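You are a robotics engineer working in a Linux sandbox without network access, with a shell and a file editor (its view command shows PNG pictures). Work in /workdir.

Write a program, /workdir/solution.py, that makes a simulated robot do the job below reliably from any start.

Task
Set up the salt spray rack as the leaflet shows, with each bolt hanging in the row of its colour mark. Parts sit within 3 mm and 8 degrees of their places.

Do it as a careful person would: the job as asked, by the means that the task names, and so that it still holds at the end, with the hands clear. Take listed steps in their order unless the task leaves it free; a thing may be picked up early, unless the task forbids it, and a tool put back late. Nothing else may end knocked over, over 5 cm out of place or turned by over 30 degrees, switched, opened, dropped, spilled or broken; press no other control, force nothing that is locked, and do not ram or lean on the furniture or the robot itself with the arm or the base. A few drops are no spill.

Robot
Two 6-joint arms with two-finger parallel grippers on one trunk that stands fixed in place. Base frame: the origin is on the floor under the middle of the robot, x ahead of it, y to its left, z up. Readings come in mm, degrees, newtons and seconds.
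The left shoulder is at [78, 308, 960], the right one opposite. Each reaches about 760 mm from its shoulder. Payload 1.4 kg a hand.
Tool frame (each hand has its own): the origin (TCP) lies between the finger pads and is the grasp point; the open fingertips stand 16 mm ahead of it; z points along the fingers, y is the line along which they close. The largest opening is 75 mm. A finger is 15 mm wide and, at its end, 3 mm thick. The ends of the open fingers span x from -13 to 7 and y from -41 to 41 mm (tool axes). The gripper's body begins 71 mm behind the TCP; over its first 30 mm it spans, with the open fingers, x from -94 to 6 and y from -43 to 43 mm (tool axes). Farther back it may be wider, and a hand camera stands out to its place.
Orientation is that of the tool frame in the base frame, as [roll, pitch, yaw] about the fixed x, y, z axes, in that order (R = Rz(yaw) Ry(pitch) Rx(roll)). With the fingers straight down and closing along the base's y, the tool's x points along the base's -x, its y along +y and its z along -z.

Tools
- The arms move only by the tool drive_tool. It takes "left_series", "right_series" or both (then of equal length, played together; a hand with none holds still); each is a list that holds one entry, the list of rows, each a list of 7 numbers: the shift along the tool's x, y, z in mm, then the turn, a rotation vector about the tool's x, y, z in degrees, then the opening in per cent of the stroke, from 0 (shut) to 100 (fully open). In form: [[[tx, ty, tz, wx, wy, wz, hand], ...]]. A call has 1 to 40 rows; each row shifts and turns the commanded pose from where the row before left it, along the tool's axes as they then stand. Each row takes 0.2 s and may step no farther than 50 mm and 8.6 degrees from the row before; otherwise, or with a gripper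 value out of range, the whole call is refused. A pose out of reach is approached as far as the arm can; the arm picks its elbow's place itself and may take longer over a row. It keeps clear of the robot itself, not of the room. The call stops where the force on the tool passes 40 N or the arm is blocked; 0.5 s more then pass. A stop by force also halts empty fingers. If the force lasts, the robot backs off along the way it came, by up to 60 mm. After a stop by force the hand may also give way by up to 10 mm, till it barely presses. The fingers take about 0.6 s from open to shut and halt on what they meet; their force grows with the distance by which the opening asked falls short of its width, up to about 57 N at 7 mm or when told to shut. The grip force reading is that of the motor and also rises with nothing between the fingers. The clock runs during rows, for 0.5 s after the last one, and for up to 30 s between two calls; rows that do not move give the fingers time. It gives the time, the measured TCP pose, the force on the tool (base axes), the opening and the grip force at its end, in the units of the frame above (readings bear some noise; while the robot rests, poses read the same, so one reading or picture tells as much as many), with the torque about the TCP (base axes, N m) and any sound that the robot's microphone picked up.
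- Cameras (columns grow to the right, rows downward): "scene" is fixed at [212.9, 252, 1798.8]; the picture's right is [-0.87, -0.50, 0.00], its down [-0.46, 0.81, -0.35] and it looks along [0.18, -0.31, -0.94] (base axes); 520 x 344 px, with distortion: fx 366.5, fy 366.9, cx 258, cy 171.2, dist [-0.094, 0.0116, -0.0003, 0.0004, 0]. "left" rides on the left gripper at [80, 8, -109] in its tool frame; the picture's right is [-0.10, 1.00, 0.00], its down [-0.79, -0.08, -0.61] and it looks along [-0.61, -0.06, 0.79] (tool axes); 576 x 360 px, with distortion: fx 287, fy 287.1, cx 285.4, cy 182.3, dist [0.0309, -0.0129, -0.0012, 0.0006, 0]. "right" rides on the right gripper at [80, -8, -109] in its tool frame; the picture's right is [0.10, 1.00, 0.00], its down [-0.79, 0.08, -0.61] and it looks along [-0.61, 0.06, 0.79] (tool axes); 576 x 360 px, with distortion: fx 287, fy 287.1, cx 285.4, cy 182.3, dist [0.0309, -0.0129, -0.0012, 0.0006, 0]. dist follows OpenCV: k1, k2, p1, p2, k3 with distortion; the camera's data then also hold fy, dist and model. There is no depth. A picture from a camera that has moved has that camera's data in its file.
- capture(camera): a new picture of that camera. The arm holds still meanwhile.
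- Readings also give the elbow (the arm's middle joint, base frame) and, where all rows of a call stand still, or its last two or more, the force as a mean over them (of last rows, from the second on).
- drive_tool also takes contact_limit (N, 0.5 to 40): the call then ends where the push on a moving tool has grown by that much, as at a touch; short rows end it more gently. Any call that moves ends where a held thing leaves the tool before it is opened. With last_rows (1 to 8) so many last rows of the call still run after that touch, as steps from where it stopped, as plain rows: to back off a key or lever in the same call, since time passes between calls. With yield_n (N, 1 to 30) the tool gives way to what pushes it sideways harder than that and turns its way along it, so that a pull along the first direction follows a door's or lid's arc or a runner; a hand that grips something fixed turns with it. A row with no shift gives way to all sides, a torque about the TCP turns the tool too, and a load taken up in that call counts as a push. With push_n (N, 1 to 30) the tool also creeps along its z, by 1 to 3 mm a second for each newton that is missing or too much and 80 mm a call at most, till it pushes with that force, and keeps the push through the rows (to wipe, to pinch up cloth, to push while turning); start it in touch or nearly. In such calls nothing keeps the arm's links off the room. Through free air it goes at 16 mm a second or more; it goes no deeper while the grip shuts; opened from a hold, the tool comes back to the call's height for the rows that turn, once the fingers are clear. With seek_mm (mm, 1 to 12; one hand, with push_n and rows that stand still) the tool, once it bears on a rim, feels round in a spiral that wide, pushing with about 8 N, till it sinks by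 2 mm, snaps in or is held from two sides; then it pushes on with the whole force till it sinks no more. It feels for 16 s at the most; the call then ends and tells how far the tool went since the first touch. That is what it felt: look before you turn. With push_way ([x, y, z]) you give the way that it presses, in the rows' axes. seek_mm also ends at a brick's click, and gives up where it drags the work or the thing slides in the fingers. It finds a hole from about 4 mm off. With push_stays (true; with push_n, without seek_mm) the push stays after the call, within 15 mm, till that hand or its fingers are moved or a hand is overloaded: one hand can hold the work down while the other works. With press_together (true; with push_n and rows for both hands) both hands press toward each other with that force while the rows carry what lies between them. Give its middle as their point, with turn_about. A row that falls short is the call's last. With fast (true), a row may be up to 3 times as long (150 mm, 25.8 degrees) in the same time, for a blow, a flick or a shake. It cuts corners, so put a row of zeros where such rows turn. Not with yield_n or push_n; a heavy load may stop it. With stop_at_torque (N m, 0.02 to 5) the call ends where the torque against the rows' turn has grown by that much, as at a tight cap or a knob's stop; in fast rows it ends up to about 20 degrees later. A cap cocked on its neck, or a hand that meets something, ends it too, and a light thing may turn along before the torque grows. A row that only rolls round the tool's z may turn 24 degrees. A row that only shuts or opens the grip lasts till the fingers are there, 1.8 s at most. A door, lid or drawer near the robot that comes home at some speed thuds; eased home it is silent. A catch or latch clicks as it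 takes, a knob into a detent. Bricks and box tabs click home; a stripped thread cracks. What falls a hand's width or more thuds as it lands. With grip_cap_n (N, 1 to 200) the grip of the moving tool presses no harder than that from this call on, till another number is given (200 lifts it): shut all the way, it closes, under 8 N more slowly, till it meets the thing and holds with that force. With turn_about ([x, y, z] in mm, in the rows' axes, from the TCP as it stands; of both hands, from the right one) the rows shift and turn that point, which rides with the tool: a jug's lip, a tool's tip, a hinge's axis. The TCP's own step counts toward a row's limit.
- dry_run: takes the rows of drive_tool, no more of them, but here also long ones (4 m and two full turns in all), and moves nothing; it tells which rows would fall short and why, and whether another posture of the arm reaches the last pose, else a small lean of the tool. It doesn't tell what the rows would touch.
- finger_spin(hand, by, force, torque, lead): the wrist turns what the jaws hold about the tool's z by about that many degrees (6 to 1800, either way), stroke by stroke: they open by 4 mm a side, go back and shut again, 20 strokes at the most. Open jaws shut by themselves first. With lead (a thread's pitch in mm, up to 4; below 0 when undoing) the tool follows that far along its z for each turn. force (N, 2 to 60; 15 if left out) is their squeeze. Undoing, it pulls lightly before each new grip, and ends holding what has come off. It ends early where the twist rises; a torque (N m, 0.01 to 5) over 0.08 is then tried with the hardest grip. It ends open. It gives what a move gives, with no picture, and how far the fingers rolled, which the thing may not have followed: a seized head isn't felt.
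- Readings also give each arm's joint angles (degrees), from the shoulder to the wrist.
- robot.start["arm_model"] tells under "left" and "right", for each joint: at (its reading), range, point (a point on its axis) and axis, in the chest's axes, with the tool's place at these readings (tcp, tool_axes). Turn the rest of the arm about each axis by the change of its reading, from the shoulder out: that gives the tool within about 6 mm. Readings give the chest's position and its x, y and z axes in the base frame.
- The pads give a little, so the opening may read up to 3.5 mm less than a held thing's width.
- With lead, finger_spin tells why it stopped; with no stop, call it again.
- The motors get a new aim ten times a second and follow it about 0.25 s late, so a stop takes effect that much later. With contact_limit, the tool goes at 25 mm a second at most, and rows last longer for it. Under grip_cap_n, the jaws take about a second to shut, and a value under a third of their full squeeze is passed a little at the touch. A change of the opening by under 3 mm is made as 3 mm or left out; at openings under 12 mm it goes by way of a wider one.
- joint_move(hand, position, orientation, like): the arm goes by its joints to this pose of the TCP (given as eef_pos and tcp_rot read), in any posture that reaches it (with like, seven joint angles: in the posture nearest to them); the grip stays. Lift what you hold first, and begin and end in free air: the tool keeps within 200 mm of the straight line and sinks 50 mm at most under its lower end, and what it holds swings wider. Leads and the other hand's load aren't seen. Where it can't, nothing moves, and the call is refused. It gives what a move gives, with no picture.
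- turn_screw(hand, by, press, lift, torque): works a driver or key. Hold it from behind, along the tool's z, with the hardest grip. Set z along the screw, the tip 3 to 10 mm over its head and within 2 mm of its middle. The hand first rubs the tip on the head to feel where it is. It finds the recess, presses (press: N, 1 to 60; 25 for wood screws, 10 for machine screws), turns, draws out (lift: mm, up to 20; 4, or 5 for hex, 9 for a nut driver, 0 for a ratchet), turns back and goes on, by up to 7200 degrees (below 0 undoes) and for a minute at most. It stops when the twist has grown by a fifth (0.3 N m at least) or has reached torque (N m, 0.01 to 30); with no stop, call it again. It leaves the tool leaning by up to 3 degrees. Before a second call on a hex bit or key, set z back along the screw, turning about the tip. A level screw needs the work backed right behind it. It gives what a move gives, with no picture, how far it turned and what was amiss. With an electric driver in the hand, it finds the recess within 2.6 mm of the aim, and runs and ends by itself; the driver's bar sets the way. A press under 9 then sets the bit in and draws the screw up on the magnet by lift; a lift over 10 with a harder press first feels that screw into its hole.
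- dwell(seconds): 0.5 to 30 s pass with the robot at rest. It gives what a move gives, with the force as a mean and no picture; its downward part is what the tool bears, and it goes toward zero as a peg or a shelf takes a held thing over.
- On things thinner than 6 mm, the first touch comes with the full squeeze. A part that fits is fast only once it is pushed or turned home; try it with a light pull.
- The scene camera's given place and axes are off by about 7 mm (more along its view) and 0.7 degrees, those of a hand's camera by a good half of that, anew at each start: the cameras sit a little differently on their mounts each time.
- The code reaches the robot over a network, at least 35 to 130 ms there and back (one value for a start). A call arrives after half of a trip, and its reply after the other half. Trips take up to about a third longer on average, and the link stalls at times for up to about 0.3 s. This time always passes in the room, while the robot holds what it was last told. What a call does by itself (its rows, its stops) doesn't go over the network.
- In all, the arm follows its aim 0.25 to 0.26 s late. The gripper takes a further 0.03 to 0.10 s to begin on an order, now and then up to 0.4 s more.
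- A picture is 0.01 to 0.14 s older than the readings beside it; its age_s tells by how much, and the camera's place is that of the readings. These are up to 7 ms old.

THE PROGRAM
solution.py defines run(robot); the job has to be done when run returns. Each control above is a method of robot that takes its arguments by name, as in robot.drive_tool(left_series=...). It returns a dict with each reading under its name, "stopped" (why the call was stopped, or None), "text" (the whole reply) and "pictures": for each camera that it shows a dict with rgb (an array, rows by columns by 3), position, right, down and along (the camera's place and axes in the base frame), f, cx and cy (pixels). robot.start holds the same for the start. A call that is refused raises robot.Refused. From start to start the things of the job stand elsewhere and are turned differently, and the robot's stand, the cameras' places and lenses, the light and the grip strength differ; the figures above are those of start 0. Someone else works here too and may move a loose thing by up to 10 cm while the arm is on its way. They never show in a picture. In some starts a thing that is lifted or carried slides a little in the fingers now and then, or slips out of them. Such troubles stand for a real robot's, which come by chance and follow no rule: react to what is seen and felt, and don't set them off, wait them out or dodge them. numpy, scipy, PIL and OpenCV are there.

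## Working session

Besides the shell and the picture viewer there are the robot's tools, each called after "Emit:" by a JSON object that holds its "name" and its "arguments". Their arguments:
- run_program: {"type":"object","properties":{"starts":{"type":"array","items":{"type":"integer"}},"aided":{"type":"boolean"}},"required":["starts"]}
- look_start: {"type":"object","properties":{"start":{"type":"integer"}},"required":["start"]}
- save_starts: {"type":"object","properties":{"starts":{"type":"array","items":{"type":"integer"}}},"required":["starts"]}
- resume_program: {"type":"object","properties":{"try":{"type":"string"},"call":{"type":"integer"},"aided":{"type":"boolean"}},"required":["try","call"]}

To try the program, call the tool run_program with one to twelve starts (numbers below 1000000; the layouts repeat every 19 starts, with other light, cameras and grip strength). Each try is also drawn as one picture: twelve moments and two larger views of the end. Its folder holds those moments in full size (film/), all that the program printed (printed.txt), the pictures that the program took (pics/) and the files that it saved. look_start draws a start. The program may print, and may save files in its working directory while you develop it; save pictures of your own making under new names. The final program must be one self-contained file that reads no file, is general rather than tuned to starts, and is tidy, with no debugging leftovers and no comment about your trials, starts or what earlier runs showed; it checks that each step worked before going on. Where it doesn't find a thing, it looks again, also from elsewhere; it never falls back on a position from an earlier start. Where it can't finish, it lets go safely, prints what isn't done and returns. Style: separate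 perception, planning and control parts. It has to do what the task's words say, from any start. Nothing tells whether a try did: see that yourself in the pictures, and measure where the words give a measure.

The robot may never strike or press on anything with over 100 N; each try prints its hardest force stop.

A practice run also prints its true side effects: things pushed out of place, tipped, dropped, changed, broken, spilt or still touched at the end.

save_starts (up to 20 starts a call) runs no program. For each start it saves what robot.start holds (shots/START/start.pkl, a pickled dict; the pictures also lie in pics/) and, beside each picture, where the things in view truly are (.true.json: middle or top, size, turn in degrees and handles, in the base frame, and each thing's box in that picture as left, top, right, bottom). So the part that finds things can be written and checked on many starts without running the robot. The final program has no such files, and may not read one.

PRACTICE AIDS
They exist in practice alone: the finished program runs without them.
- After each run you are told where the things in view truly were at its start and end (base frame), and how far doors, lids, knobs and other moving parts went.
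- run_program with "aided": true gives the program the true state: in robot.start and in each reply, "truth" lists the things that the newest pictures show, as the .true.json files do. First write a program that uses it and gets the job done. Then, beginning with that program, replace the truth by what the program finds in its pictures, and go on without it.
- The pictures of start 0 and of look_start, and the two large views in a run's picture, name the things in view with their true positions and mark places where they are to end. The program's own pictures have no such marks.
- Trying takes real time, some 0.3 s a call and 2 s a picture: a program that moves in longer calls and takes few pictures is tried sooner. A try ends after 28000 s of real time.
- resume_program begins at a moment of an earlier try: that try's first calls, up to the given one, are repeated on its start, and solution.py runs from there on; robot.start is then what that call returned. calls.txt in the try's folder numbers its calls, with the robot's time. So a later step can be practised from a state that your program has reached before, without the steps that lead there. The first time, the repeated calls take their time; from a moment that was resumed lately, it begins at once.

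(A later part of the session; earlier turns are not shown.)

```bash
cd /workdir; cat src/e_detect.py src/f_plan.py
```

```text
# ======================================================================================
# Perception: finding the loose things
# ======================================================================================

def in_sight(view, points, screens):
    """Which points are in the picture and not hidden."""
    seen = view.sees(points)
    for body in screens:
        seen[seen] = ~body.hides(points[seen], view.pose.p)
    return seen


def colours_at(view, points, screens):
    """Pixel colours of the points that are in sight."""
    return view.lookup(view.rgb, view.project(points[in_sight(view, points, screens)])).astype(float)


def grid(x0, x1, y0, y1, z, cell):
    xs, ys = np.meshgrid(np.arange(x0, x1 + 1e-6, cell), np.arange(y0, y1 + 1e-6, cell), indexing='ij')
    return np.dstack([xs, ys, np.full_like(xs, z)])


def redness(rgb):
    return np.log((rgb[..., 0] + 20) / (rgb[..., 1] + 20))


def find_leaflet(views, board):
    """The leaflet as a body, found by its outline behind the board; None if it doesn't show."""
    shape, best = leaflet_shape(), (0, None)
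    places = board(grid(LEAFLET_X - 28, LEAFLET_X + 28, -180, 180, 0, 4).reshape(-1, 3))
    for yaw in np.arange(-12, 13, 1.5):
        turn, rating = board.R @ rot([0, 0, yaw]), 0
        points, steps = shape.points[::2] @ turn.T, shape.tangents[::2] @ turn.T
        for view in views:
            pixels = view.project(points + places[:, None])
            normals = view.normals(points + places.mean(0), steps)[1]
            rating = rating + ((view.contrast(view.lookup(view.tensor, pixels), normals)[0] - .15)
                               * view.lookup(view.free, pixels)).sum(1)
        best = max(best, (rating.max(), Pose(turn, places[rating.argmax()])), key=lambda option: option[0])
    if best[1] is None:
        return None
    fit = fit_body(shape, best[1], views, information((5, 5, .3), (.1, .1, 1.5)))
    return Body(shape, fit.pose) if fit.share > .3 and fit.matched > 25 else None


def find_cloth(views, board, fixtures):
    """The orange cloth as a body: the space that looks redder than the wood from every side."""
    wood = [colours_at(view, board(grid(-100, 120, -390, 390, BOARD_Z, 15).reshape(-1, 3)), fixtures) for view in views]
    level = np.median(redness(np.vstack(wood)))
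    floor = board(grid(*TABLE, TABLE_Z, 6).reshape(-1, 3)).reshape(-1, int((TABLE[3] - TABLE[2]) / 6) + 1, 3)
    cells = floor + np.arange(4, 65, 6)[:, None, None, None] * UP
    seen, red = np.zeros(cells.shape[:3]), np.zeros(cells.shape[:3])
    for view in views:
        on_wood = view.cover([fixtures[1]])
        mask = (redness(view.rgb.astype(np.float32)) > level + np.where(on_wood, .22, 0)).astype(np.uint8)
        mask = cv2.morphologyEx(mask, cv2.MORPH_CLOSE, np.ones((7, 7), np.uint8))
        pixels = view.project(cells)
        seen += view.lookup(view.free, pixels)
        red += view.lookup(view.free & (mask > 0), pixels)
    filled = np.logical_and.accumulate((seen >= 2) & (red >= .9 * seen), axis=0)
    count, labels, stats, _ = cv2.connectedComponentsWithStats(
        cv2.morphologyEx(filled[2].astype(np.uint8), cv2.MORPH_OPEN, np.ones((5, 5), np.uint8)))
    if count < 2 or stats[1:, cv2.CC_STAT_AREA].max() < 100:
        return None
    patch = cv2.dilate((labels == 1 + stats[1:, cv2.CC_STAT_AREA].argmax()).astype(np.uint8), np.ones((5, 5), np.uint8))
    points = np.vstack([cells[filled & (patch > 0)], floor[filled[0] & (patch > 0)]])
    ways = np.vstack([circle(1, z, 14) for z in (-1, .3, 1.5)])
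    return Body(Shape().solid(points[np.unique((points @ ways.T).argmax(0))]), Pose())


class Clues:
    """The edges in a view that the known bodies do not explain; busy bodies carry patterns of their own."""

    BINS = 8

    def __init__(self, view, plain, busy):
        self.view = view
        points, steps = visible_edges(view, plain, busy)
        known = np.zeros(view.free.shape, np.uint8)
        ends = np.stack([view.project(points - steps / 2), view.project(points + steps / 2)], 1)
        cv2.polylines(known, list(ends[(ends > -1e3).all((1, 2))].round().astype(np.int32)), False, 1, 4)
        normals = circle(1, 0, 2 * self.BINS)[:self.BINS].astype(np.float32)
        self.edges = np.dstack([view.contrast(view.tensor, normal)[0] * (known == 0) for normal in normals])
        self.open = view.free & view.cover(plain, -3) & ~view.cover(busy, 3)
        near = cv2.dilate(self.edges, np.ones((5, 5), np.uint8))
        chance = np.where(self.open[..., None], .3, cv2.blur(near, (41, 41)) + .2) * np.where(known, .3, 1)[..., None]
        self.score = ((near - chance) * view.free[..., None]).astype(np.float32)
        self.marked = cv2.morphologyEx(((self.edges.max(2) > .55) & self.open).astype(np.uint8), cv2.MORPH_CLOSE,
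                                       cv2.getStructuringElement(cv2.MORPH_ELLIPSE, (19, 19)))

    def explain(self, body):
        cover = self.view.cover([body], 2)
        self.open &= ~cover
        self.edges[cover], self.score[cover] = 0, -.1

    def _read(self, layers, pixels, normals):
        bins = np.round(np.arctan2(normals[..., 1], normals[..., 0]) * self.BINS / np.pi).astype(int) % self.BINS
        return layers.take(cell_index(pixels[..., 1], pixels[..., 0], layers.shape) * self.BINS + bins)

    def rate(self, points, steps, shifts):
        """How well the edge samples meet unexplained edges, for each of their shifts."""
        pixels, normals, weight = self.view.normals(points, steps)
        slopes = self.view.project(points[:, None] + np.eye(3)) - pixels[:, None]
        return weight @ self._read(self.score, pixels[:, None] + shifts @ slopes, normals[:, None])

    def support(self, body, screens):
        """The amount of the body's edges that lies on unexplained edges, and their whole amount."""
        pixels, normals, weight = self.view.normals(*body.edges(self.view.pose.p, screens))
        weight = weight * self.view.lookup(self.view.free, pixels)
        return vec(weight @ self._read(self.edges, pixels, normals), weight.sum())


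def likely_spots(clues, ground):
    """Places where the views agree that something stands, as (agreement, place), the clearest first."""
    heights = ground.heights[::2, ::2]
    cells = np.argwhere((heights > TABLE_Z - 1) & (heights < DECK_Z + 10))
    floor = np.column_stack([ground.CORNER + cells * 2 * ground.CELL, heights[tuple(cells.T)]])
    agreement = np.zeros(heights.shape, np.float32)
    for rise in (10, 25, 50):
        seen, marked = 1., 0.
        for clue in clues:
            pixels = clue.view.project(floor + rise * UP)
            seen = seen + clue.view.lookup(clue.open, pixels)
            marked = marked + clue.view.lookup(clue.open * clue.marked, pixels)
        agreement[tuple(cells.T)] += np.maximum(marked / seen - .35, 0)
    agreement = cv2.GaussianBlur(agreement, (0, 0), 2)
    peaks = np.argwhere((agreement > .04) & (agreement == cv2.dilate(agreement, np.ones((9, 9), np.uint8))))
    return sorted(((agreement[tuple(peak)], ground.CORNER + peak * 2 * ground.CELL) for peak in peaks),
                  key=lambda spot: -spot[0])


def resting_places(kind, turn, spots, ground, propped):
    """Where the part's middle lies when it rests over those of the spots that bear it in this attitude.
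    A propped part may lean on anything, and stand in a hollow."""
    skin = (kind.skin - kind.middle) @ turn.T
    skin = skin[skin[:, 2] < skin[:, 2].min() + (60 if kind is TUBE else 22)]
    skin = skin[::1 + len(skin) // 70]
    gaps = ground.gap(np.moveaxis(np.pad(spots, ((0, 0), (0, 1))).T[:, :, None] + skin.T[:, None], 0, -1))
    lowest = gaps.min(1)
    touching = gaps < lowest[:, None] + 2.5
    borne = propped | (touching @ (1. * (skin @ circle(1, 0, 6).T > -4))).all(1)
    places = np.column_stack([spots, -lowest])[borne & (-lowest > TABLE_Z) & (-lowest < DECK_Z + 70)]
    return np.vstack([places - sunk * UP for sunk in ((0, 5, 10) if propped else (0,))])


def guess_pose(kind, spot, clues, ground, propped):
    """The best rough pose of a part that covers a spot, with its rating."""
    offsets, best = grid(-60, 60, -60, 60, 0, 3).reshape(-1, 3)[:, :2], (0, None)
    for turn in kind.slants if propped else kind.rests:
        axis = turn[:2, 2] * kind.length * .4
        along = np.clip(offsets @ axis / (axis @ axis + 1e-6), -1, 1)
        near = norm(offsets - along[:, None] * axis) < (50 if kind is DECK else 26 if kind is FUNNEL else 19)
        places = resting_places(kind, turn, offsets[near] + spot, ground, propped)
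        if len(places) > 1:
            centre = np.median(places, 0)
            body = Body(kind.shape, Pose(turn, centre - turn @ kind.middle))
            rating = sum(2 * clue.rate(*(array[::2] for array in body.edges(clue.view.pose.p)), places - centre)
                         for clue in clues)
            if rating.max() > best[0]:
                best = (rating.max(), body.pose.shifted(places[rating.argmax()] - centre))
    return best


def looks_open(view, pose, screens):
    """How much a view speaks for (above 0) or against the tube's open end being the one that the pose's z points to.
    The rings of its scale run nearer to that end, and the rim there is brighter than the inside."""
    def levels(points):
        points = pose(points)
        red = cv2.remap(view.rgb[..., 0].astype(np.float32), view.project(points).astype(np.float32), None, cv2.INTER_LINEAR)
        return np.where(in_sight(view, points.reshape(-1, 3), screens).reshape(red.shape), red, np.nan)

    eye, vote = pose.inv()(view.pose.p), 0.
    arc = circle(16.1, 0, 48, phase=np.degrees(np.arctan2(eye[1], eye[0])))[np.arange(-4, 5)]
    profile = levels(arc + np.arange(33.5, 79.1, .5)[:, None, None] * UP).mean(1)
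    dips = (profile[:-10] + profile[10:]) / 2 - profile[5:-5]
    rings = vec(*(dips[first:first + 10].max() for first in range(0, len(dips), 18)))
    if norm(eye[:2]) > 25 and np.isfinite(rings[-1]) and np.isfinite(rings[:-1]).any():
        usual = np.nanmedian(rings[:-1])
        vote += np.clip((rings[-1] - .4 * usual - .5) / 4, -1, 1) * np.clip(usual / 5, 0, 1)
    rim, inside = np.log(levels(np.array([circle(radius, TUBE.length, 16) for radius in (14.6, 11.5)])) + 10)
    eye = eye - TUBE.length * UP
    if view.focal[0] * eye[2] / (eye @ eye) > .45 and np.isfinite(rim - inside).sum() > 7:
        vote += np.clip((np.nanpercentile(rim - inside, 60) - .25) / .15, -1, 1)
    return vote


def identify(spot, kinds, clues, ground, screens, propped):
    """The part that explains a spot best, how sure that is (1 is beyond doubt) and its merit."""
    middle = vec(*spot, 20 - ground.gap(vec(*spot, 0)))
    clues = sorted((clue for clue in clues if clue.view.sees(middle)),
                   key=lambda clue: norm(clue.view.pose.p - middle) / (clue.view.sees(middle + circle(25, 0, 6)).mean() + .1))
    best = (None, 0., 0.)
    for kind in kinds if len(clues) > 1 else ():
        rating, pose = guess_pose(kind, spot, clues[:4], ground, propped)
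        if rating > 25:
            fit = fit_body(kind.shape, pose, [clue.view for clue in clues[:6]], information(5, 10), screens, (5, 4, 3, 3, 2, 2))
            part = Part(kind, fit.pose)
            met, whole = sum(clue.support(part, screens) for clue in clues[:6])
            if fit.share * (met - .2 * whole) > best[2]:
                sure = min(fit.share / .38, met / (whole + 10) / .35, fit.matched / 85)
                best = (part, sure, fit.share * (met - .2 * whole))
    return best


def find_parts(views, wanted, plain, busy, ground, least, thorough):
    """Searches the views for a list of kinds: gives the parts that are found with a sureness of least or more, and
    the places that need a closer look. A thorough search goes over the clearest of those again, for parts at any slant."""
    def lacking():
        return [kind for kind in kinds if sum(part.kind is kind for _, part in found) < wanted.count(kind)]

    def examine(spot, choice, propped):
        part, sure, merit = identify(spot, choice, clues, ground, plain + busy + [part for _, part in found], propped)
        print('  examine', spot, propped, part and part.kind.name, round(sure, 2), round(merit), part and (part.middle, part.pose.axis))  # DEBUG
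        if sure >= least:
            found.append((merit, part))
            for clue in clues:
                clue.explain(part)
        return sure

    clues = [Clues(view, plain, busy) for view in views]
    kinds, found, doubts, tried = [kind for kind in KINDS if kind in wanted], [], [], []
    spots = likely_spots(clues, ground)
    while spots and len(tried) < 12 + len(wanted):
        agreement, spot = spots.pop(0)
        if agreement < .3 and not lacking():
            break
        if all(norm(spot - other) > 14 for other in tried):
            sure = examine(spot, kinds, False)
            if sure >= least:
                spots = likely_spots(clues, ground)
            else:
                tried.append(spot)
                doubts.append((sure + agreement, vec(*spot, 15 - ground.gap(vec(*spot, 0)))))
    doubts = [place for _, place in sorted(doubts, key=lambda doubt: -doubt[0])]
    for place in doubts[:3 * thorough]:
        examine(place[:2], [kind for kind in lacking() if kind is not DECK], True)
    found.sort(key=lambda item: -item[0])
    return [part for kind in kinds for part in [part for _, part in found if part.kind is kind][:wanted.count(kind)]], doubts


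def levelled(part, ground):
    """The pose of a part, set right if it very nearly rests on level ground."""
    kind, axis = part.kind, part.pose.axis
    tilt = kind.poises[abs(kind.poises - angle(axis, UP)).argmin()]
    levels = ground.gap(part.pose(kind.skin) * [1, 1, 0])
    if abs(tilt - angle(axis, UP)) > (9 if np.ptp(levels) < 1 else 4 * (tilt == 0)):
        return part.pose
    lying = Pose(attitude(np.degrees(np.arctan2(axis[1], axis[0])), tilt, 30))
    turn = align(axis, lying.axis) @ part.pose.R
    if tilt % 180 and kind.period:
        turns = (lying @ kind.alike).R
        turn = turns[norm(turn_of(turns @ turn.T)).argmin()]
    pose = Pose(turn, part.middle - turn @ kind.middle)
    gap = ground.gap(pose(kind.skin)).min()
    return pose.shifted(-gap * UP) if abs(gap) < 4 else part.pose


def tone(views, body, board, screens):
    """Yellowness and brightness of a body, beside those of the board's wood in the same pictures."""
    wood, tones = board(grid(-100, 120, -390, 390, BOARD_Z, 15).reshape(-1, 3)), []
    for view in views:
        middle = np.vstack(body.hulls()).mean(0)
        nearer = [other for other in screens if isinstance(other, Part) and other is not body
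                  and norm(other.middle - view.pose.p) < norm(middle - view.pose.p) - 15]
        own = view.rgb[view.cover([body], -2) & view.free & ~view.cover(nearer)].astype(float)
        reference = colours_at(view, wood, screens)
        if len(own) > 60 and len(reference) > 10:
            r, g, b = (np.log(own + 8) - np.log(np.median(reference, 0) + 8)).T
            tones.append((np.median((r + g) / 2 - b), np.median(g)))
    return np.median(tones, 0) if tones else None


def sort_by_tone(tones, finishes, typical):
    """The finish of each tone, such that each of the listed finishes is given once at the most."""
    costs = np.reshape([norm(seen - typical[finish]) ** 2 for seen in tones for finish in finishes], (len(tones), len(finishes)))
    return {index: finishes[choice] for index, choice in zip(*linear_sum_assignment(costs))}


# ======================================================================================
# Planning: clearance and routes
# ======================================================================================

CROWDED = 1000.
CEILING, HEADROOM = 850., 75.
GAPS = (((2, .5), (4, 1.5), (8, 2)), ((2, 2), (6, 5), (12, 8)), ((6, 5), (12, 11), (22, 20)))


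def crowding(relief, tool, opening, side):
    """A cost for hand poses: nothing in free space, a little near things, CROWDED in collision."""
    cost = np.zeros(len(tool.p))
    for group, levels in enumerate(GAPS):
        open_ = np.flatnonzero(cost < CROWDED)
        placed = tool[open_](hand_probes(opening[open_] if np.ndim(opening) else opening, side, [group]))
        for (aside, below), price in zip(levels[::-1], (1., 4., CROWDED)):
            near = (relief.gap(placed, aside) < below).any(1)
            open_, placed = open_[near], placed[near]
            cost[open_] += price
    return cost


def arm_is_clear(relief, kinematics, joints, headroom=HEADROOM):
    """Whether wrist and forearm keep well clear at these joint angles, and the camera of the upper arm."""
    tool, elbow, wrist = kinematics.links(joints)
    housing = tool(vec(-HAND_ASIDE, 0, -HAND))
    out = unit((wrist - kinematics.foot) * [1, 1, 0])
    points = np.stack([housing, housing + 45 * out, wrist, (wrist + housing) / 2 + 45 * out, (wrist + elbow) / 2], -2)
    return (relief.gap(points, 44) > 45).all(-1) & (kinematics.headroom(joints) > headroom)


def joint_line(a, b, step):
    return np.linspace(a, b, 2 + int(np.abs(b - a).max() / step))


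def plan_route(relief, tracker, start, goal, opening, load=None):
    """Joint waypoints from start to goal that keep clear and travel above the loose things."""
    kinematics = tracker.kinematics
    outline = np.vstack([hand_probes(opening, kinematics.side)[::3]] + ([] if load is None else [load]))
    headroom = min(HEADROOM, kinematics.headroom(start), kinematics.headroom(goal)) - 4

    def price(a, b):
        joints = joint_line(a, b, 1.5)
        tool = tracker.pose(joints)
        points = tool(outline)
        cost = crowding(relief, tool, opening, kinematics.side)
        cost += CROWDED * ~arm_is_clear(relief, kinematics, joints, headroom)
        if load is not None:
            held = tool(load)
            cost += CROWDED * (relief.gap(held, 2) < 1).any(1) + 4 * (relief.gap(held, 12) < 12).any(1)
        travel = np.diff(points, axis=0)
        low = np.clip((CEILING - points[1:, :, 2]) / 20, 0, 2)
        return (norm(travel).max(1).sum() / 100 + (low * norm(travel[..., :2])).max(1).sum() / 15
                + cost[1:-1].sum() * (1 if cost[1:-1].max(initial=0) >= CROWDED else .3))

    def stops(joints):
        pose = tracker.pose(joints)
        inward = unit((kinematics.foot - pose.p) * [1, 1, 0])
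        shifts = [rise * UP + back * inward for rise in (30, 65, 100, 140) for back in (0, .8 * rise)]
        found = tracker.readings(pose.shifted(np.array(shifts)))
        return [(joints, 0.)] + [(q, price(joints, q)) for q in found[kinematics.slack(found) > 1]]

    best = (price(start, goal), [start, goal])
    if best[0] > 1 + norm(tracker.pose(start).p - tracker.pose(goal).p) / 70:
        pairs = sorted(((ca + cb, a, b) for a, ca in stops(start) for b, cb in stops(goal)), key=lambda pair: pair[0])
        for ends, a, b in pairs:
            if ends + 1 < best[0]:
                middle = (a + b) / 2
                high = vec(middle[0], 10, 80, 65, 90, middle[5])
                best = min(best, (ends + price(a, b), [start, a, b, goal]), key=lambda option: option[0])
                if best[0] >= CROWDED / 20:
                    best = min(best, (ends + price(a, high) + price(high, b), [start, a, high, b, goal]),
                               key=lambda option: option[0])
    return best[1] if best[0] < CROWDED else None
```

```bash
cd /workdir; cat src/f_task.py src/g_arm.py
```

```text
# ======================================================================================
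# Planning: where to look from
# ======================================================================================

def plan_views(world, tracker, sample, targets, limit, rng, near=330.):
    """Joint readings from which a hand's camera sees the targets, each from three sides if it can.

    sample is any view of that camera, posed in the tool frame."""
    relief, side = world.relief(), tracker.kinematics.side
    count = 5000
    places = targets[rng.integers(len(targets), size=count)] * [1, 1, 0] + rng.uniform((-260, -170, 870), (40, 170, 990), (count, 3))
    outward = places - tracker.kinematics.foot
    tools = Pose(tool_turn(np.degrees(np.arctan2(outward[:, 1], outward[:, 0])) + rng.uniform(-80, 80, count),
                           rng.uniform(-20, 35, count)), places)
    joints = tracker.readings(tools)
    good = (tracker.kinematics.slack(joints) > 6) & (places[:, 1] * side > -150)
    tools, joints = tools[good], joints[good]
    outline = tools(hand_probes(FULL_OPENING, side)[::3])
    good = ((relief.gap(outline, 44) > 30) & (outline[..., 2] > CEILING + 10)).all(1) & arm_is_clear(relief, tracker.kinematics, joints)
    tools, joints = tools[good][:700], joints[good][:700]
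    eyes, back = tools(sample.pose.p), tools.inv()
    landmarks = np.vstack([body.pose(body.shape.points[::6]) for body in world.fixtures[1:]])
    anchored = np.clip(sample.sees(back(landmarks)).sum(1) / 35, 0, 1) ** 2
    rays = eyes[:, None] - targets
    worth = sample.sees(back(targets)) * np.minimum(near / norm(rays), 1) ** 2 * anchored[:, None]
    for aside in circle(22, 0, 4):
        worth *= .5 + .5 * sample.sees(back(targets + aside))
    for distance in (16, 32, 55, 90):
        worth *= relief.gap(targets + unit(rays) * distance) > 0
    need, chosen = np.ones(len(targets)), []
    while len(joints) and len(chosen) < limit:
        gain = worth @ need
        best = gain.argmax()
        if gain[best] < .035 * len(targets) * (len(chosen) > 2):
            break
        chosen.append(joints[best])
        need = need * (1 - .55 * worth[best])
        worth = worth * np.where(worth[best] > .3, np.clip(angle(rays, rays[best]) / 25, 0, 1), 1)
    tour = [tracker.joints]
    while chosen:
        tour.append(chosen.pop(int(np.argmin([norm(q - tour[-1]) for q in chosen]))))
    return tour[1:]


# ======================================================================================
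# Planning: how to grip a part and where to set it down on its way
# ======================================================================================

STAND_OFF = 38.
PICK_PLAY, RELEASE_PLAY = 13., 7.
GIVE, ELBOW_BEND = 3., 42.
HOP_COST = 14.
BANKS, YAWS = (0, -9, 9), (0, -12, 12, -24, 24)


def ease(relief, tracker, tools, openings, rise):
    """The cost of working at these tool poses, coming along the fingers and going up by rise, and the poses,
    each lifted by up to GIVE where that takes the fingertips off the ground."""
    kinematics, side = tracker.kinematics, tracker.kinematics.side
    near = (tools.axis[:, 2] < -.2) & (norm(tools.p - kinematics.foot) < 760)
    lift, openings = np.zeros(len(near)), np.minimum(openings + np.zeros(len(near)), FULL_OPENING)
    lift[near] = np.maximum(1 - relief.gap(tools[near](hand_probes(openings[near], side, [0])), 2).min(1), 0)
    cost = np.where(near & (lift < GIVE), lift, CROWDED)
    tools = tools.shifted(lift[:, None] * UP)
    for back, up, share in ((0, 0, 1), (0, rise, .3), (STAND_OFF, 0, .3), (14, 0, .3), (0, rise / 2, .3)):
        index = np.flatnonzero(cost < CROWDED)
        if len(index):
            poses = tools[index].shifted(up * UP - back * tools.axis[index])
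            joints = tracker.readings(poses)
            slack = np.where(joints[:, 2] > ELBOW_BEND, kinematics.slack(joints), -1)
            cost[index[slack < 2]] = CROWDED
            index, poses, joints, slack = (values[slack >= 2] for values in (index, poses, joints, slack))
            tight = crowding(relief, poses, openings[index], side) + CROWDED * ~arm_is_clear(relief, kinematics, joints)
            awkward = (np.maximum(14 - slack, 0) / 6 + np.maximum(72 - joints[:, 2], 0) / 9
                       + abs(joints[:, 4] - 90) / 60 + abs(joints[:, 5]) / 150)
            cost[index] += np.where(tight >= CROWDED, CROWDED, share * (tight + awkward))
    return cost, tools


def hold_options(relief, trackers, kind, pose, rise, plays, banks=(0,), yaws=(0,)):
    """For each arm and each hold of a part at this pose: the least cost, and the tool's pose, opening and skew that have it.

    plays: how much wider than the part the fingers may open; banks, yaws: by how much they may be turned (about
    the tool's x and the vertical) as they come, to square the part as they shut."""
    square, point, count = pose @ kind.alike[:, None] @ kind.holds, vec(0, 0, 11), len(kind.costs)
    play, bank, yaw = (values.reshape(-1, 1, 1) for values in np.meshgrid(plays, banks, yaws))
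    turns = rot(yaw[:, 0] * UP)[:, None, None] @ square.R @ rot(bank[:, 0] * vec(1, 0, 0))[:, None, None]
    tools = Pose(turns.reshape(-1, 3, 3), (square(point) - turns @ point).reshape(-1, 3))
    skew, widths = np.hypot(bank, yaw), np.tile(kind.widths, (len(square.p), 1))
    openings, skews = (widths + play + .4 * skew).ravel(), (skew + 0 * widths).ravel()
    extra = (2.5 * (plays[0] - play) + 4 * (skew > 0) + skew * np.where((skew <= 12) | (widths < 40), .25, CROWDED)).ravel()
    found = []
    for tracker in trackers:
        cost, lifted = ease(relief, tracker, tools, openings, rise)
        least = (cost + extra).reshape(-1, count).argmin(0) * count + np.arange(count)
        found.append(((cost + extra)[least] + kind.costs, lifted.R[least], lifted.p[least], openings[least], skews[least]))
    costs, turns, places, openings, skews = joined(found)
    return costs, Pose(turns, places), openings, skews


def way_out(relief, part):
    """How far a part has to be lifted to come clear of what surrounds it."""
    return max(0., 15 - relief.gap(part.pose(part.kind.skin), 4).min())


def is_berthed(relief, part):
    """Whether a part sits in a hole, on a pin or on pegs, where it can't turn."""
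    return part.kind is DECK or relief.gap(part.pose(part.kind.skin)).min() < -5


def clear_spots(world, relief, foot, count):
    """Level places with much room around them, within easy reach."""
    places = world.board(grid(-190, 150, -560, 560, 0, 10).reshape(-1, 3))
    places[:, 2] = -relief.gap(places)
    level = np.all([abs(relief.gap(places + aside)) < 1 for aside in (*circle(42, 0, 8), *circle(20, 0, 4))], 0)
    room = sum(np.clip(relief.gap(places, margin) / 20 + 1, 0, 1) for margin in (44, 60, 80, 110))
    merit = np.where(level & (relief.gap(places, 44) > -1) & (abs(places[:, 2] - TABLE_Z - 6) < 8),
                     room - abs(norm((places - foot)[:, :2]) - 380) / 70, -np.inf)
    spots = []
    while len(spots) < count and merit.max() > -2:
        spots.append(places[merit.argmax()])
        merit[norm(places - spots[-1]) < 90] = -np.inf
    return spots


def set_down(kind, turn, spot):
    """The pose of a part that touches the ground with its middle over a spot."""
    return Pose(turn, spot - turn @ kind.middle * [1, 1, 0] - (kind.skin @ turn.T)[:, 2].min() * UP)


def stations(world, relief, part, foot):
    """Where a part can be set down for a new grip, as (cost, site)."""
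    kind, found = part.kind, []
    spins = (0, 30) if kind.period == 60 else (0,)
    if kind in (BOLT, POST):
        holes = [hole for hole in BLOCK_HOLES if relief.gap(world.board(vec(*hole, BLOCK_Z + 1)), 22) > 0]
        found += [(0, Site(world.block, Pose(attitude(spin), (*hole, BOARD_Z)), BLOCK_Z - BOARD_Z, 8))
                  for hole in holes for spin in spins]
    tilt = angle(part.pose.axis, UP)
    ways = [(6, poise, poise) for poise in kind.poises if poise % 180]
    ways += [(3 + (lean - poise) / 6, lean, poise) for lean, poise in kind.falls if lean < tilt]
    for spot in clear_spots(world, relief, foot, 0 if kind is DECK else 2):
        if kind is not POST:
            found += [(25 if kind is BOLT else 0, Site(FLOOR, set_down(kind, attitude(spin), spot))) for spin in spins]
        found += [(price, Site(FLOOR, set_down(kind, attitude(heading, lean, 30), spot),
                               lands=set_down(kind, attitude(heading, poise, 30), spot)))
                  for price, lean, poise in ways for heading in range(0, 360, 45)]
    return found


def drop_places(world, relief, part, foot):
    """Where a part can be let go on the ground just as it is held, as (cost, site)."""
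    return [(60, Site(FLOOR, set_down(part.kind, part.pose.R, spot))) for spot in clear_spots(world, relief, foot, 3)]


class Hop:
    """One carry of a part: which tracker's arm does it, with what opening, the tool's pose in the part's frame
    as the fingers come (take) and when they have squared it (hold), the width held, and where to."""

    def __init__(self, cost, part, tracker, opening, take, hold, width, site):
        self.cost, self.part, self.tracker, self.site = cost, part, tracker, site
        self.opening, self.take, self.hold, self.width = opening, take, hold, width


def plan_hop(world, trackers, part, goal, whim):
    """The first carry on the cheapest way that brings the part to its goal (to any free place if that is None).

    whim(count) gives extra costs that vary the choice of grip."""
    kind, relief = part.kind, world.relief(part)

    def put_costs(site):
        return hold_options(relief, trackers, kind, site.pose.shifted(site.slide * UP),
                            site.depth + 10 - site.slide, [RELEASE_PLAY])[0]

    def take_costs(site):
        return hold_options(relief, trackers, kind, site.lands or site.pose, site.depth + 15, [PICK_PLAY])[0]

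    take, tools, openings, skews = hold_options(
        relief, trackers, kind, part.pose, way_out(relief, part), [PICK_PLAY, PICK_PLAY - 5],
        *(() if is_berthed(relief, part) else (BANKS, YAWS)))
    take, rough = take + whim(len(take)), 3 * np.maximum(skews - 12, 0)
    sites, onward = [goal], [put_costs(goal) if goal else np.full(len(take), CROWDED)]
    if take.min() < CROWDED and (take + rough + onward[0]).min() > 2 * HOP_COST:
        takers, putters = (costs.reshape(len(trackers), -1).min(1) for costs in (take, onward[0]))
        handed_over = goal and putters[takers.argmin()] >= CROWDED
        foot = vec(20, 0, 0) if handed_over else trackers[takers.argmin()].kinematics.foot
        stops = [stop for stop in stations(world, relief, part, foot)
                 if goal or norm(stop[1].pose(kind.middle) - part.middle) > 60]
        puts = np.reshape([put_costs(site) + price + HOP_COST for price, site in stops], (len(stops), len(take)))
        takes = np.reshape([take_costs(site) for _, site in stops], puts.shape)
        rest = (takes + (onward[0] if goal else 0)).min(1)
        links = np.array([(row + puts).min(1) for row in takes]).reshape(len(stops), len(stops))
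        for _ in range(3):
            rest = np.minimum(rest, (links + rest).min(1, initial=np.inf))
        sites += [site for _, site in stops]
        onward += list(puts + rest[:, None])
    total = take + np.array([costs + rough * bool(site and site.depth) for site, costs in zip(sites, onward)])
    site, choice = np.unravel_index(total.argmin(), total.shape)
    if total.min() >= CROWDED:
        return None
    arm, index = divmod(choice, len(kind.costs))
    chosen, holds = part.pose.inv() @ tools[choice], kind.alike @ kind.holds[index]
    print('  hop', round(total.min(), 1), 'take', round(take[choice], 1), 'direct', round(total[0].min(), 1), 'arm', trackers[arm].kinematics.side, 'width', round(kind.widths[index], 1), 'at', kind.holds[index](vec(-1.5, 0, 11))[2].round(), 'tilt', round(angle(tools[choice].axis, -UP)), 'skew', round(norm(turn_of(holds.R @ chosen.R.T)).min()), 'goal' if site == 0 else (sites[site].pose.p.round(), sites[site].pose.axis))  # DEBUG
    return Hop(total.min(), part, trackers[arm], openings[choice], chosen,
               holds[norm(turn_of(holds.R @ chosen.R.T)).argmin()], kind.widths[index], sites[site])


def plan_put(relief, tracker, held, opening, site):
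    """The cost of setting the held part down at a site, and the turn about its axis that suits the arm best."""
    seats = site.pose @ held.kind.alike
    cost, _ = ease(relief, tracker, seats.shifted(site.slide * UP) @ held.pose.inv(),
                   opening + RELEASE_PLAY, site.depth + 10 - site.slide)
    return cost.min(), held.kind.alike[cost.argmin()]


def release_height(relief, tool, opening, side):
    """How far above this pose the tool has to stay for its fingers to open freely."""
    fingers = np.vstack(hand_probes(vec(opening, opening + RELEASE_PLAY), side, (0, 1)))
    return np.clip(1 - relief.gap(tool(fingers)).min(), 0, 10)


def roomy_opening(relief, tool, least, side):
    """An opening of least or more that brings the fingers no nearer to anything, here and on their way out."""
    poses = tool.shifted(-np.outer((0, 12, 24), tool.axis))
    openings = np.minimum(least + vec(0, 4, 8), FULL_OPENING)
    costs = [crowding(relief, poses, opening, side).sum() for opening in openings]
    return max(opening for opening, cost in zip(openings, costs) if opening == openings[0] or cost <= min(costs[0], 20))


# ======================================================================================
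# Control: one arm
# ======================================================================================

class Arm:
    """Drives one arm by joint readings, with its joints' friction and sag allowed for."""

    def __init__(self, robot, name):
        self.robot, self.name = robot, name
        self.side = 1 if name == 'left' else -1
        self.kinematics = Kinematics(self.side)
        self.tracker = HandTracker(self.kinematics)
        self.lean, self.order = np.zeros(6), FULL_OPENING
        self._read(robot.start)
        self.command = self.joints

    def _read(self, reply):
        self.reply = reply  # DEBUG
        turn = Rotation.from_euler('xyz', reply[self.name + '_tcp_rot'], degrees=True).as_matrix()
        self.reading = Pose(turn, reply[self.name + '_eef_pos'])
        self.joints = self.kinematics.inverse(self.reading)
        if np.isnan(self.joints).any():
            self.joints = np.delete(reply[self.name + '_joint angles'], 2)
        self.opening = reply[self.name + '_opening']
        self.tracker.follow(self.joints, self.lean)

    @property
    def pose(self):
        """The true pose of the tool."""
        return self.tracker.pose()

    def play(self, commands, opening=None, **options):
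        """Sends joint commands as rows, one after the other."""
        if opening is not None:
            self.order = float(np.clip(opening, 0, FULL_OPENING))
        rows, last = [], self.kinematics.forward(self.command)
        for command in commands:
            twist = last.twist_to(self.kinematics.forward(command))
            count = 1 + int(max(norm(twist[:3]) / 48, norm(twist[3:]) / 8.3))
            for _ in range(count):
                rows.append([float(v) for v in (*(twist.reshape(2, 3) @ last.R / count).ravel(),
                                                self.order / FULL_OPENING * 100)])
                last = last.moved(twist / count)
        for first in range(0, len(rows), 40):
            reply = self.robot.drive_tool(**{self.name + '_series': [rows[first:first + 40]]}, **options)
            self._read(reply)
            if reply['stopped'] or 'out of reach' in reply['text']:
                self.command = self.joints
                raise Trouble(f"a move was stopped: {reply['stopped'] or 'it was out of reach'}")
        self.command = commands[-1]

    def friction(self, joints):
        """How far each joint trails its command; the shoulder trails more the farther out the hand is."""
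        reach = norm((self.kinematics.forward(joints).p - self.kinematics.foot)[:2])
        return vec(.3, .3 + reach / 600, .5, .55, .5, .4)

    def trace(self, path, opening=None, free=True):
        """Follows joint readings row by row, leading each joint by its friction.

        Where the path ends in free air, what it falls short by is allowed for in the next moves."""
        commands, at, driven = [], self.joints, np.zeros(6)
        for goal in path:
            moving = abs(goal - at) > .08
            driven, at = np.where(moving, np.sign(goal - at), driven), np.where(moving, goal, at)
            commands.append(goal + driven * self.friction(goal))
        self.lean = np.where(driven, driven, self.lean)
        self.play(commands + commands[-1:], opening)
        miss = norm(self.reading.p - self.kinematics.forward(path[-1]).p)
        log_trace(self, path, driven, free)  # DEBUG
        if free:
            self.command = self.command + (self.joints - path[-1]) * max(.5, 1 - 4 / max(miss, 1))

    def travel(self, waypoints, opening, speed=36.):
        """Follows straight joint lines at an eased pace (speed in mm a row)."""
        dense = np.vstack([joint_line(a, b, .5) for a, b in zip(waypoints, waypoints[1:])])
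        tool = self.kinematics.forward(dense)
        turning = np.maximum(angle(tool.axis[1:], tool.axis[:-1]), angle(tool.R[1:, :, 0], tool.R[:-1, :, 0]))
        length = np.append(0, np.cumsum(np.maximum(norm(np.diff(tool.p, axis=0)), 5 * turning) + 1e-6))
        count = 2 + int(length[-1] / speed)
        pace = np.minimum(1, np.minimum(np.arange(count) + 1, count - np.arange(count)) / 2.5)
        marks = np.cumsum(pace) / pace.sum() * length[-1]
        self.trace(np.column_stack([np.interp(marks, length, column) for column in dense.T]), opening)

    def slide(self, poses, step=10., free=True):
        """Moves the tool along straight lines through true poses (step in mm a row)."""
        path = []
        for start, goal in zip([self.pose, *poses], poses):
            twist = start.twist_to(goal)
            shares = np.linspace(0, 1, 2 + int(max(norm(twist[:3]), 4 * norm(twist[3:])) / step))[1:]
            path += [self.tracker.readings(start.moved(share * twist)) for share in shares]
        if not np.isfinite(path).all():
            raise Trouble('a place is out of reach')
        self.trace(path, free=free)

    def reach(self, goal, step=10., within=3.):
        """Slides to a pose in free air, and again till it is there."""
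        for _ in range(4):
            self.slide([goal], step)
            print('    reach', self.pose.twist_to(goal))  # DEBUG
            if norm(self.pose.p - goal.p) < within:
                break

    def grip(self, opening, force=200):
        """Opens or shuts the fingers, pressing with that force at the most."""
        self.play([self.command] * 2, opening, grip_cap_n=force)
```

```bash
cd /workdir; cat src/h_worker.py
```

```text
# ======================================================================================
# Control: one hand at work
# ======================================================================================

RESTING = information((1, 1, .25), (1, 1, 2))
SETTLED = information(.45, .7)
STEADY = information(.12, .2)


class Worker:
    """An arm with its camera: looks, takes and sets down.

    held: the part in the hand, posed in the tool frame; origin: the site from which it was taken;
    width: the opening at which it was gripped; traced: how well it last showed in that pose;
    astride: whether the fingers have gone down to a part and not drawn back from it yet."""

    def __init__(self, robot, name, world):
        self.robot, self.world = robot, world
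        self.arm = Arm(robot, name)
        self.tracker = self.arm.tracker
        self.camera = HandCamera(self.tracker)
        self.held = self.origin = None
        self.width = self.traced = 0.
        self.astride = False
        self.rng = np.random.default_rng(1)

    def picture(self):
        reply = self.robot.capture(camera=self.arm.name)
        self.truth = reply.get('truth')  # DEBUG
        return reply['pictures'][self.arm.name]

    def carried(self):
        """The held part as a body in the room, in a list."""
        return [Part(self.held.kind, self.arm.pose @ self.held.pose, self.held.finish)] if self.held else []

    def calibrate(self):
        shots = []
        for opening in (FULL_OPENING, 40, 0):
            self.arm.grip(opening)
            shots.append((self.picture(), self.arm.opening))
        self.camera.calibrate(shots, self.arm.reading)

    def look(self):
        """A view with its true pose; view.placed tells whether landmarks were seen in it."""
        before = self.arm.pose  # DEBUG
        landmarks = self.world.landmarks()
        view, view.placed = self.camera.locate(self.picture(), self.arm.opening, landmarks,
                                               self.world.others(*landmarks) + self.carried())
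        self.world.platform.pose = self.tracker.ends()[0]
        note('look', self, view, round(view.fit.share, 2), round(view.fit.visible), before.twist_to(self.arm.pose))  # DEBUG
        return view

    def go(self, joints, opening=None):
        """Travels to joint readings by a clear route."""
        if self.arm.kinematics.slack(joints) < 0:
            raise Trouble('a place is out of reach')
        opening = self.arm.order if opening is None else opening
        widest = max(self.arm.opening, opening)
        load = self.held.pose(self.held.kind.skin[::4]) if self.held else None
        relief = self.world.relief()
        route = plan_route(relief, self.tracker, self.arm.joints, joints, widest, load)
        if route is None and self.arm.pose.p[2] < CEILING + 30:
            self.arm.slide([self.arm.pose.shifted(40 * UP)])
            route = plan_route(relief, self.tracker, self.arm.joints, joints, widest, load)
        if route is None:
            raise Trouble('there is no clear route')
        self.arm.travel(route, opening)

    def arrive(self, pose, opening):
        """Travels to a pose and gives a view from there; goes on and looks again while that shows the hand off it."""
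        self.go(self.tracker.readings(pose), opening)
        view = self.look()
        for _ in range(2):
            print('    arrive', self.arm.pose.twist_to(pose))  # DEBUG
            if norm(self.arm.pose.p - pose.p) > 6:
                self.arm.slide([pose], 6)
                view = self.look()
            else: break  # DEBUG
        return view

    def park(self):
        """Takes the hand up and out to its side, clear of the work and of the other arm, facing the rack."""
        joints = self.arm.kinematics.inverse(Pose(tool_turn(-35 * self.arm.side), (250, 470 * self.arm.side, 1010)))
        if abs(self.arm.joints - joints).max() > 5:
            self.go(joints)

    def survey(self, targets, limit, near=330.):
        """Views of the targets from several sides."""
        views = []
        for joints in plan_views(self.world, self.tracker, self.camera.sample, targets, limit, self.rng, near):
            try:
                self.go(joints, 0)
            except Trouble:
                continue
            views.append(self.look())
        return [view for view in views if view.placed]

    def has_dropped(self):
        return self.arm.opening < self.width - 5.5

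    def inspect(self, belief, rests_at=None):
        """Looks, and finds how the held part sits in the fingers; gives the view and whether the part has slid.

        rests_at is the height of the part's middle where something is felt to bear it."""
        if self.has_dropped():
            raise Trouble(f'the {self.held.kind.name} has slipped out')
        view = self.look()
        self.held.pose = rolled(self.held, self.arm.opening)
        if rests_at is not None:
            part = self.carried()[0]
            self.held.pose = self.arm.pose.inv() @ part.pose.shifted(np.clip(.7 * (rests_at - part.middle[2]), -2, 2) * UP)
        self.held.pose, self.traced, slid = fit_held(self.held, view, self.camera.mount, belief,
                                                     self.world.fixtures + self.world.others(), self.traced)
        check_held(self)  # DEBUG
        return view, slid

    def pick(self, hop):
        """Takes a part and lifts it clear."""
        world, arm, part = self.world, self.arm, hop.part
        relief, planned = world.relief(part), part.pose @ hop.take
        opening = roomy_opening(relief, planned, hop.opening, arm.side)
        view = self.arrive(planned.shifted(-STAND_OFF * planned.axis), opening)
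        if not world.refit(part, [view]) and not part.studied:
            world.lose(part)
            raise Trouble(f'the {part.kind.name} is not where it was')
        if (norm(planned.twist_to(part.pose @ hop.take).reshape(2, 3)) > (5, 10)).any():
            raise Trouble(f'the {part.kind.name} has moved')
        self.astride = True
        try:
            self.grasp(part.pose @ hop.take, hop.width, part.kind.force)
        except Trouble:
            world.lose(part)
            arm.grip(opening)
            raise
        world.parts.remove(part)
        self.held = Part(part.kind, squeezed(part.kind, arm.pose.inv() @ part.pose, hop.hold, arm.opening), part.finish)
        self.width, self.traced = arm.opening, 0.
        self.origin = Site(FLOOR, part.pose, max(way_out(relief, part) - 16, 0))
        self.inspect(RESTING, part.middle[2])
        arm.reach(arm.pose.shifted((self.origin.depth + 18) * UP), 8, 6)

    def grasp(self, tool, width, force):
        """Comes along the open fingers to the tool's pose and shuts them on something that wide."""
        arm, lead = self.arm, np.zeros(3)
        arm.slide([tool.shifted(-22 * tool.axis)], 6)
        for attempt in range(6):
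            arm.slide([tool.shifted(lead - 14 * tool.axis), tool.shifted(lead)], 4, free=False)
            miss = tool.p - arm.pose.p
            print('    at grip', miss @ tool.R, turn_of(tool.R.T @ arm.pose.R))  # DEBUG
            if (abs(miss @ tool.R) < vec(2.4, 2.4, 2) + .4 * attempt).all():
                arm.grip(0, force)
                print('    gripped', arm.opening, arm.reply[arm.name + '_finger_force'])  # DEBUG
                if width - 6 < arm.opening < width + 4:
                    return
                break
            lead += np.clip(.7 * miss, -4, 4)
        raise Trouble('the fingers missed the part')

    def let_go(self, part):
        """Opens the fingers and leaves the held part to the world, as this body."""
        arm = self.arm
        opening = (self.width if self.has_dropped() else arm.opening) + RELEASE_PLAY + 2
        arm.grip(roomy_opening(self.world.relief(), arm.pose, opening, arm.side))
        self.held = None
        self.world.parts.append(part)

    def withdraw(self):
        """Draws the open fingers back along themselves."""
        if self.astride:
            self.astride = False
            self.arm.slide([self.arm.pose.shifted(-STAND_OFF * self.arm.pose.axis)], 8)

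    def put(self, site):
        """Sets the held part down at a site, lets go and draws back."""
        world, arm = self.world, self.arm
        relief = world.relief()
        self.inspect(SETTLED)
        for _ in range(3):
            cost, spin = plan_put(relief, self.tracker, self.held, arm.opening, site)
            if cost >= CROWDED:
                raise Trouble(f'the hand does not fit where the {self.held.kind.name} is to go')
            above = (site.pose @ spin).shifted((site.depth + 24) * UP) @ self.held.pose.inv()
            self.go(self.tracker.readings(above))
            arm.slide([above.shifted(-14 * UP)], 4)
            view, slid = self.inspect(STEADY)
            if not slid:
                break
        carrier = Body(site.carrier.shape, site.carrier.pose)
        if site.depth and site.carrier is not FLOOR:
            shows = world.refit(carrier, [view], (1, 1, .3), (.05, .05, .3), self.carried(), sight=25)
            if shows is False and site.carrier in world.parts:
                world.lose(site.carrier)
                raise Trouble(f'the {site.carrier.kind.name} is not where it was')
        self.insert(carrier.pose @ site.local @ spin, site)
        self.release(site)

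    def height_over(self, seat):
        """How far the held part still has to sink to a seat."""
        skin = self.held.kind.skin
        return ((self.arm.pose @ self.held.pose)(skin) - seat(skin))[:, 2].mean()

    def lower(self, aim, seat, start, floor):
        """Lowers the held part over its aim, from a height over the seat toward the floor, a little at a time.
        Gives the height at which it came to rest."""
        heights, height = [start + 9, max(start - 8, floor - 1)], np.inf
        for _ in range(12):
            self.arm.slide([aim.shifted(rise * UP) @ self.held.pose.inv() for rise in heights], 3.5, free=False)
            before, height = height, self.height_over(seat)
            print('    lower', round(heights[-1], 1), seat.twist_to(self.arm.pose @ self.held.pose), self.arm.reply[self.arm.name + '_wrist_force'])  # DEBUG
            if height < floor + 1.5 or before - height < 1.2 and (height - heights[-1] > 10 or height < floor + 4):
                break
            heights = [min(max(height - 13, floor - 1), heights[-1] - 4)]
        return height

    def insert(self, seat, site):
        """Brings the held part down to a seat, or as far as the fingers have room. Where it meets the rim of
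        its hole or its pin, it is checked for a slide, lifted, aimed anew and lowered again, in widening circles."""
        floor = release_height(self.world.relief(), seat @ self.held.pose.inv(), self.arm.opening, self.arm.side)
        lead = np.zeros(6)
        print('    hover', round(floor, 1), seat.twist_to(self.arm.pose @ self.held.pose))  # DEBUG
        for attempt in range(16 if site.depth else 2):
            trial = np.append(circle(np.clip(.35 * (attempt - 2), 0, 2.5), 0, 1, phase=137 * attempt), np.zeros(3))
            height = self.lower(seat.moved(lead + trial), seat, site.depth, floor)
            if height < floor + max(4, site.depth / 5) + (attempt > 3) * site.slide / 2 + 3 * (not site.depth):
                return
            self.traced = 1. if attempt else self.traced
            if 1.5 < abs(height - site.depth) < 13:
                self.inspect(RESTING, seat(self.held.kind.middle)[2] + site.depth)
            else:
                self.inspect(STEADY)
            error = seat.twist_to(self.arm.pose @ self.held.pose) - trial
            print('      seen', attempt, error + trial)  # DEBUG
            lead -= np.clip(error * vec(.6, .6, 0, .3, .3, .5), -3, 3)
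        self.world.hints.append(seat(self.held.kind.middle))
        raise Trouble(f'the {self.held.kind.name} does not go into its place')

    def release(self, site):
        """Lets go, draws back along the fingers and checks that the part stands at the site,
        from several sides unless the first view shows it plainly."""
        world, part = self.world, Part(self.held.kind, site.lands or site.pose, self.held.finish)
        self.let_go(part)
        self.withdraw()
        doubt = (1.5, 1.5, 1) if site.depth else (4, 4, 1), (1.5, 1.5, 6)
        view = self.look()
        plain = view.sees(part.pose.p) and world.refit(part, [view], *doubt, least=.45)
        if not plain and not world.refit(part, [view] + self.survey(part.crown, 3, 200), *doubt):
            world.lose(part)
            raise Trouble(f'the {part.kind.name} does not show where it was set down')
        print('    placed', site.error(part))  # DEBUG
        if part.kind is POST and site.carrier is world.base and (site.error(part) < (2, 3)).all():
            part.pose, part.snug = site.pose, True

    def recover(self):
        """After trouble: sets down what the hand still holds, or notes where it has left the hand, and draws back."""
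        world, arm, tried = self.world, self.arm, []
        while self.held:
            arm.play([arm.command] * 4)
            part, relief, foot = self.carried()[0], world.relief(), arm.kinematics.foot
            options = [(5, self.origin)] + stations(world, relief, part, foot) + drop_places(world, relief, part, foot)
            options = [(price + plan_put(relief, self.tracker, self.held, arm.opening, site)[0], site)
                       for price, site in options if all(norm(site.pose.p - other.pose.p) > 1 for other in tried)]
            cost, site = min(options, key=lambda option: option[0], default=(CROWDED, None))
            if self.has_dropped() or cost >= CROWDED or len(tried) > 3:
                part.pose = part.pose.shifted(-max(relief.gap(part.pose(part.kind.skin)).min(), 0) * UP)
                self.let_go(part)
                world.lose(part)
                break
            tried.append(site)
            try:
                arm.reach(arm.pose.shifted(way_out(relief, part) * UP), 8, 6)
                self.put(site)
            except Trouble as trouble:
                print(trouble)
        self.withdraw()
```

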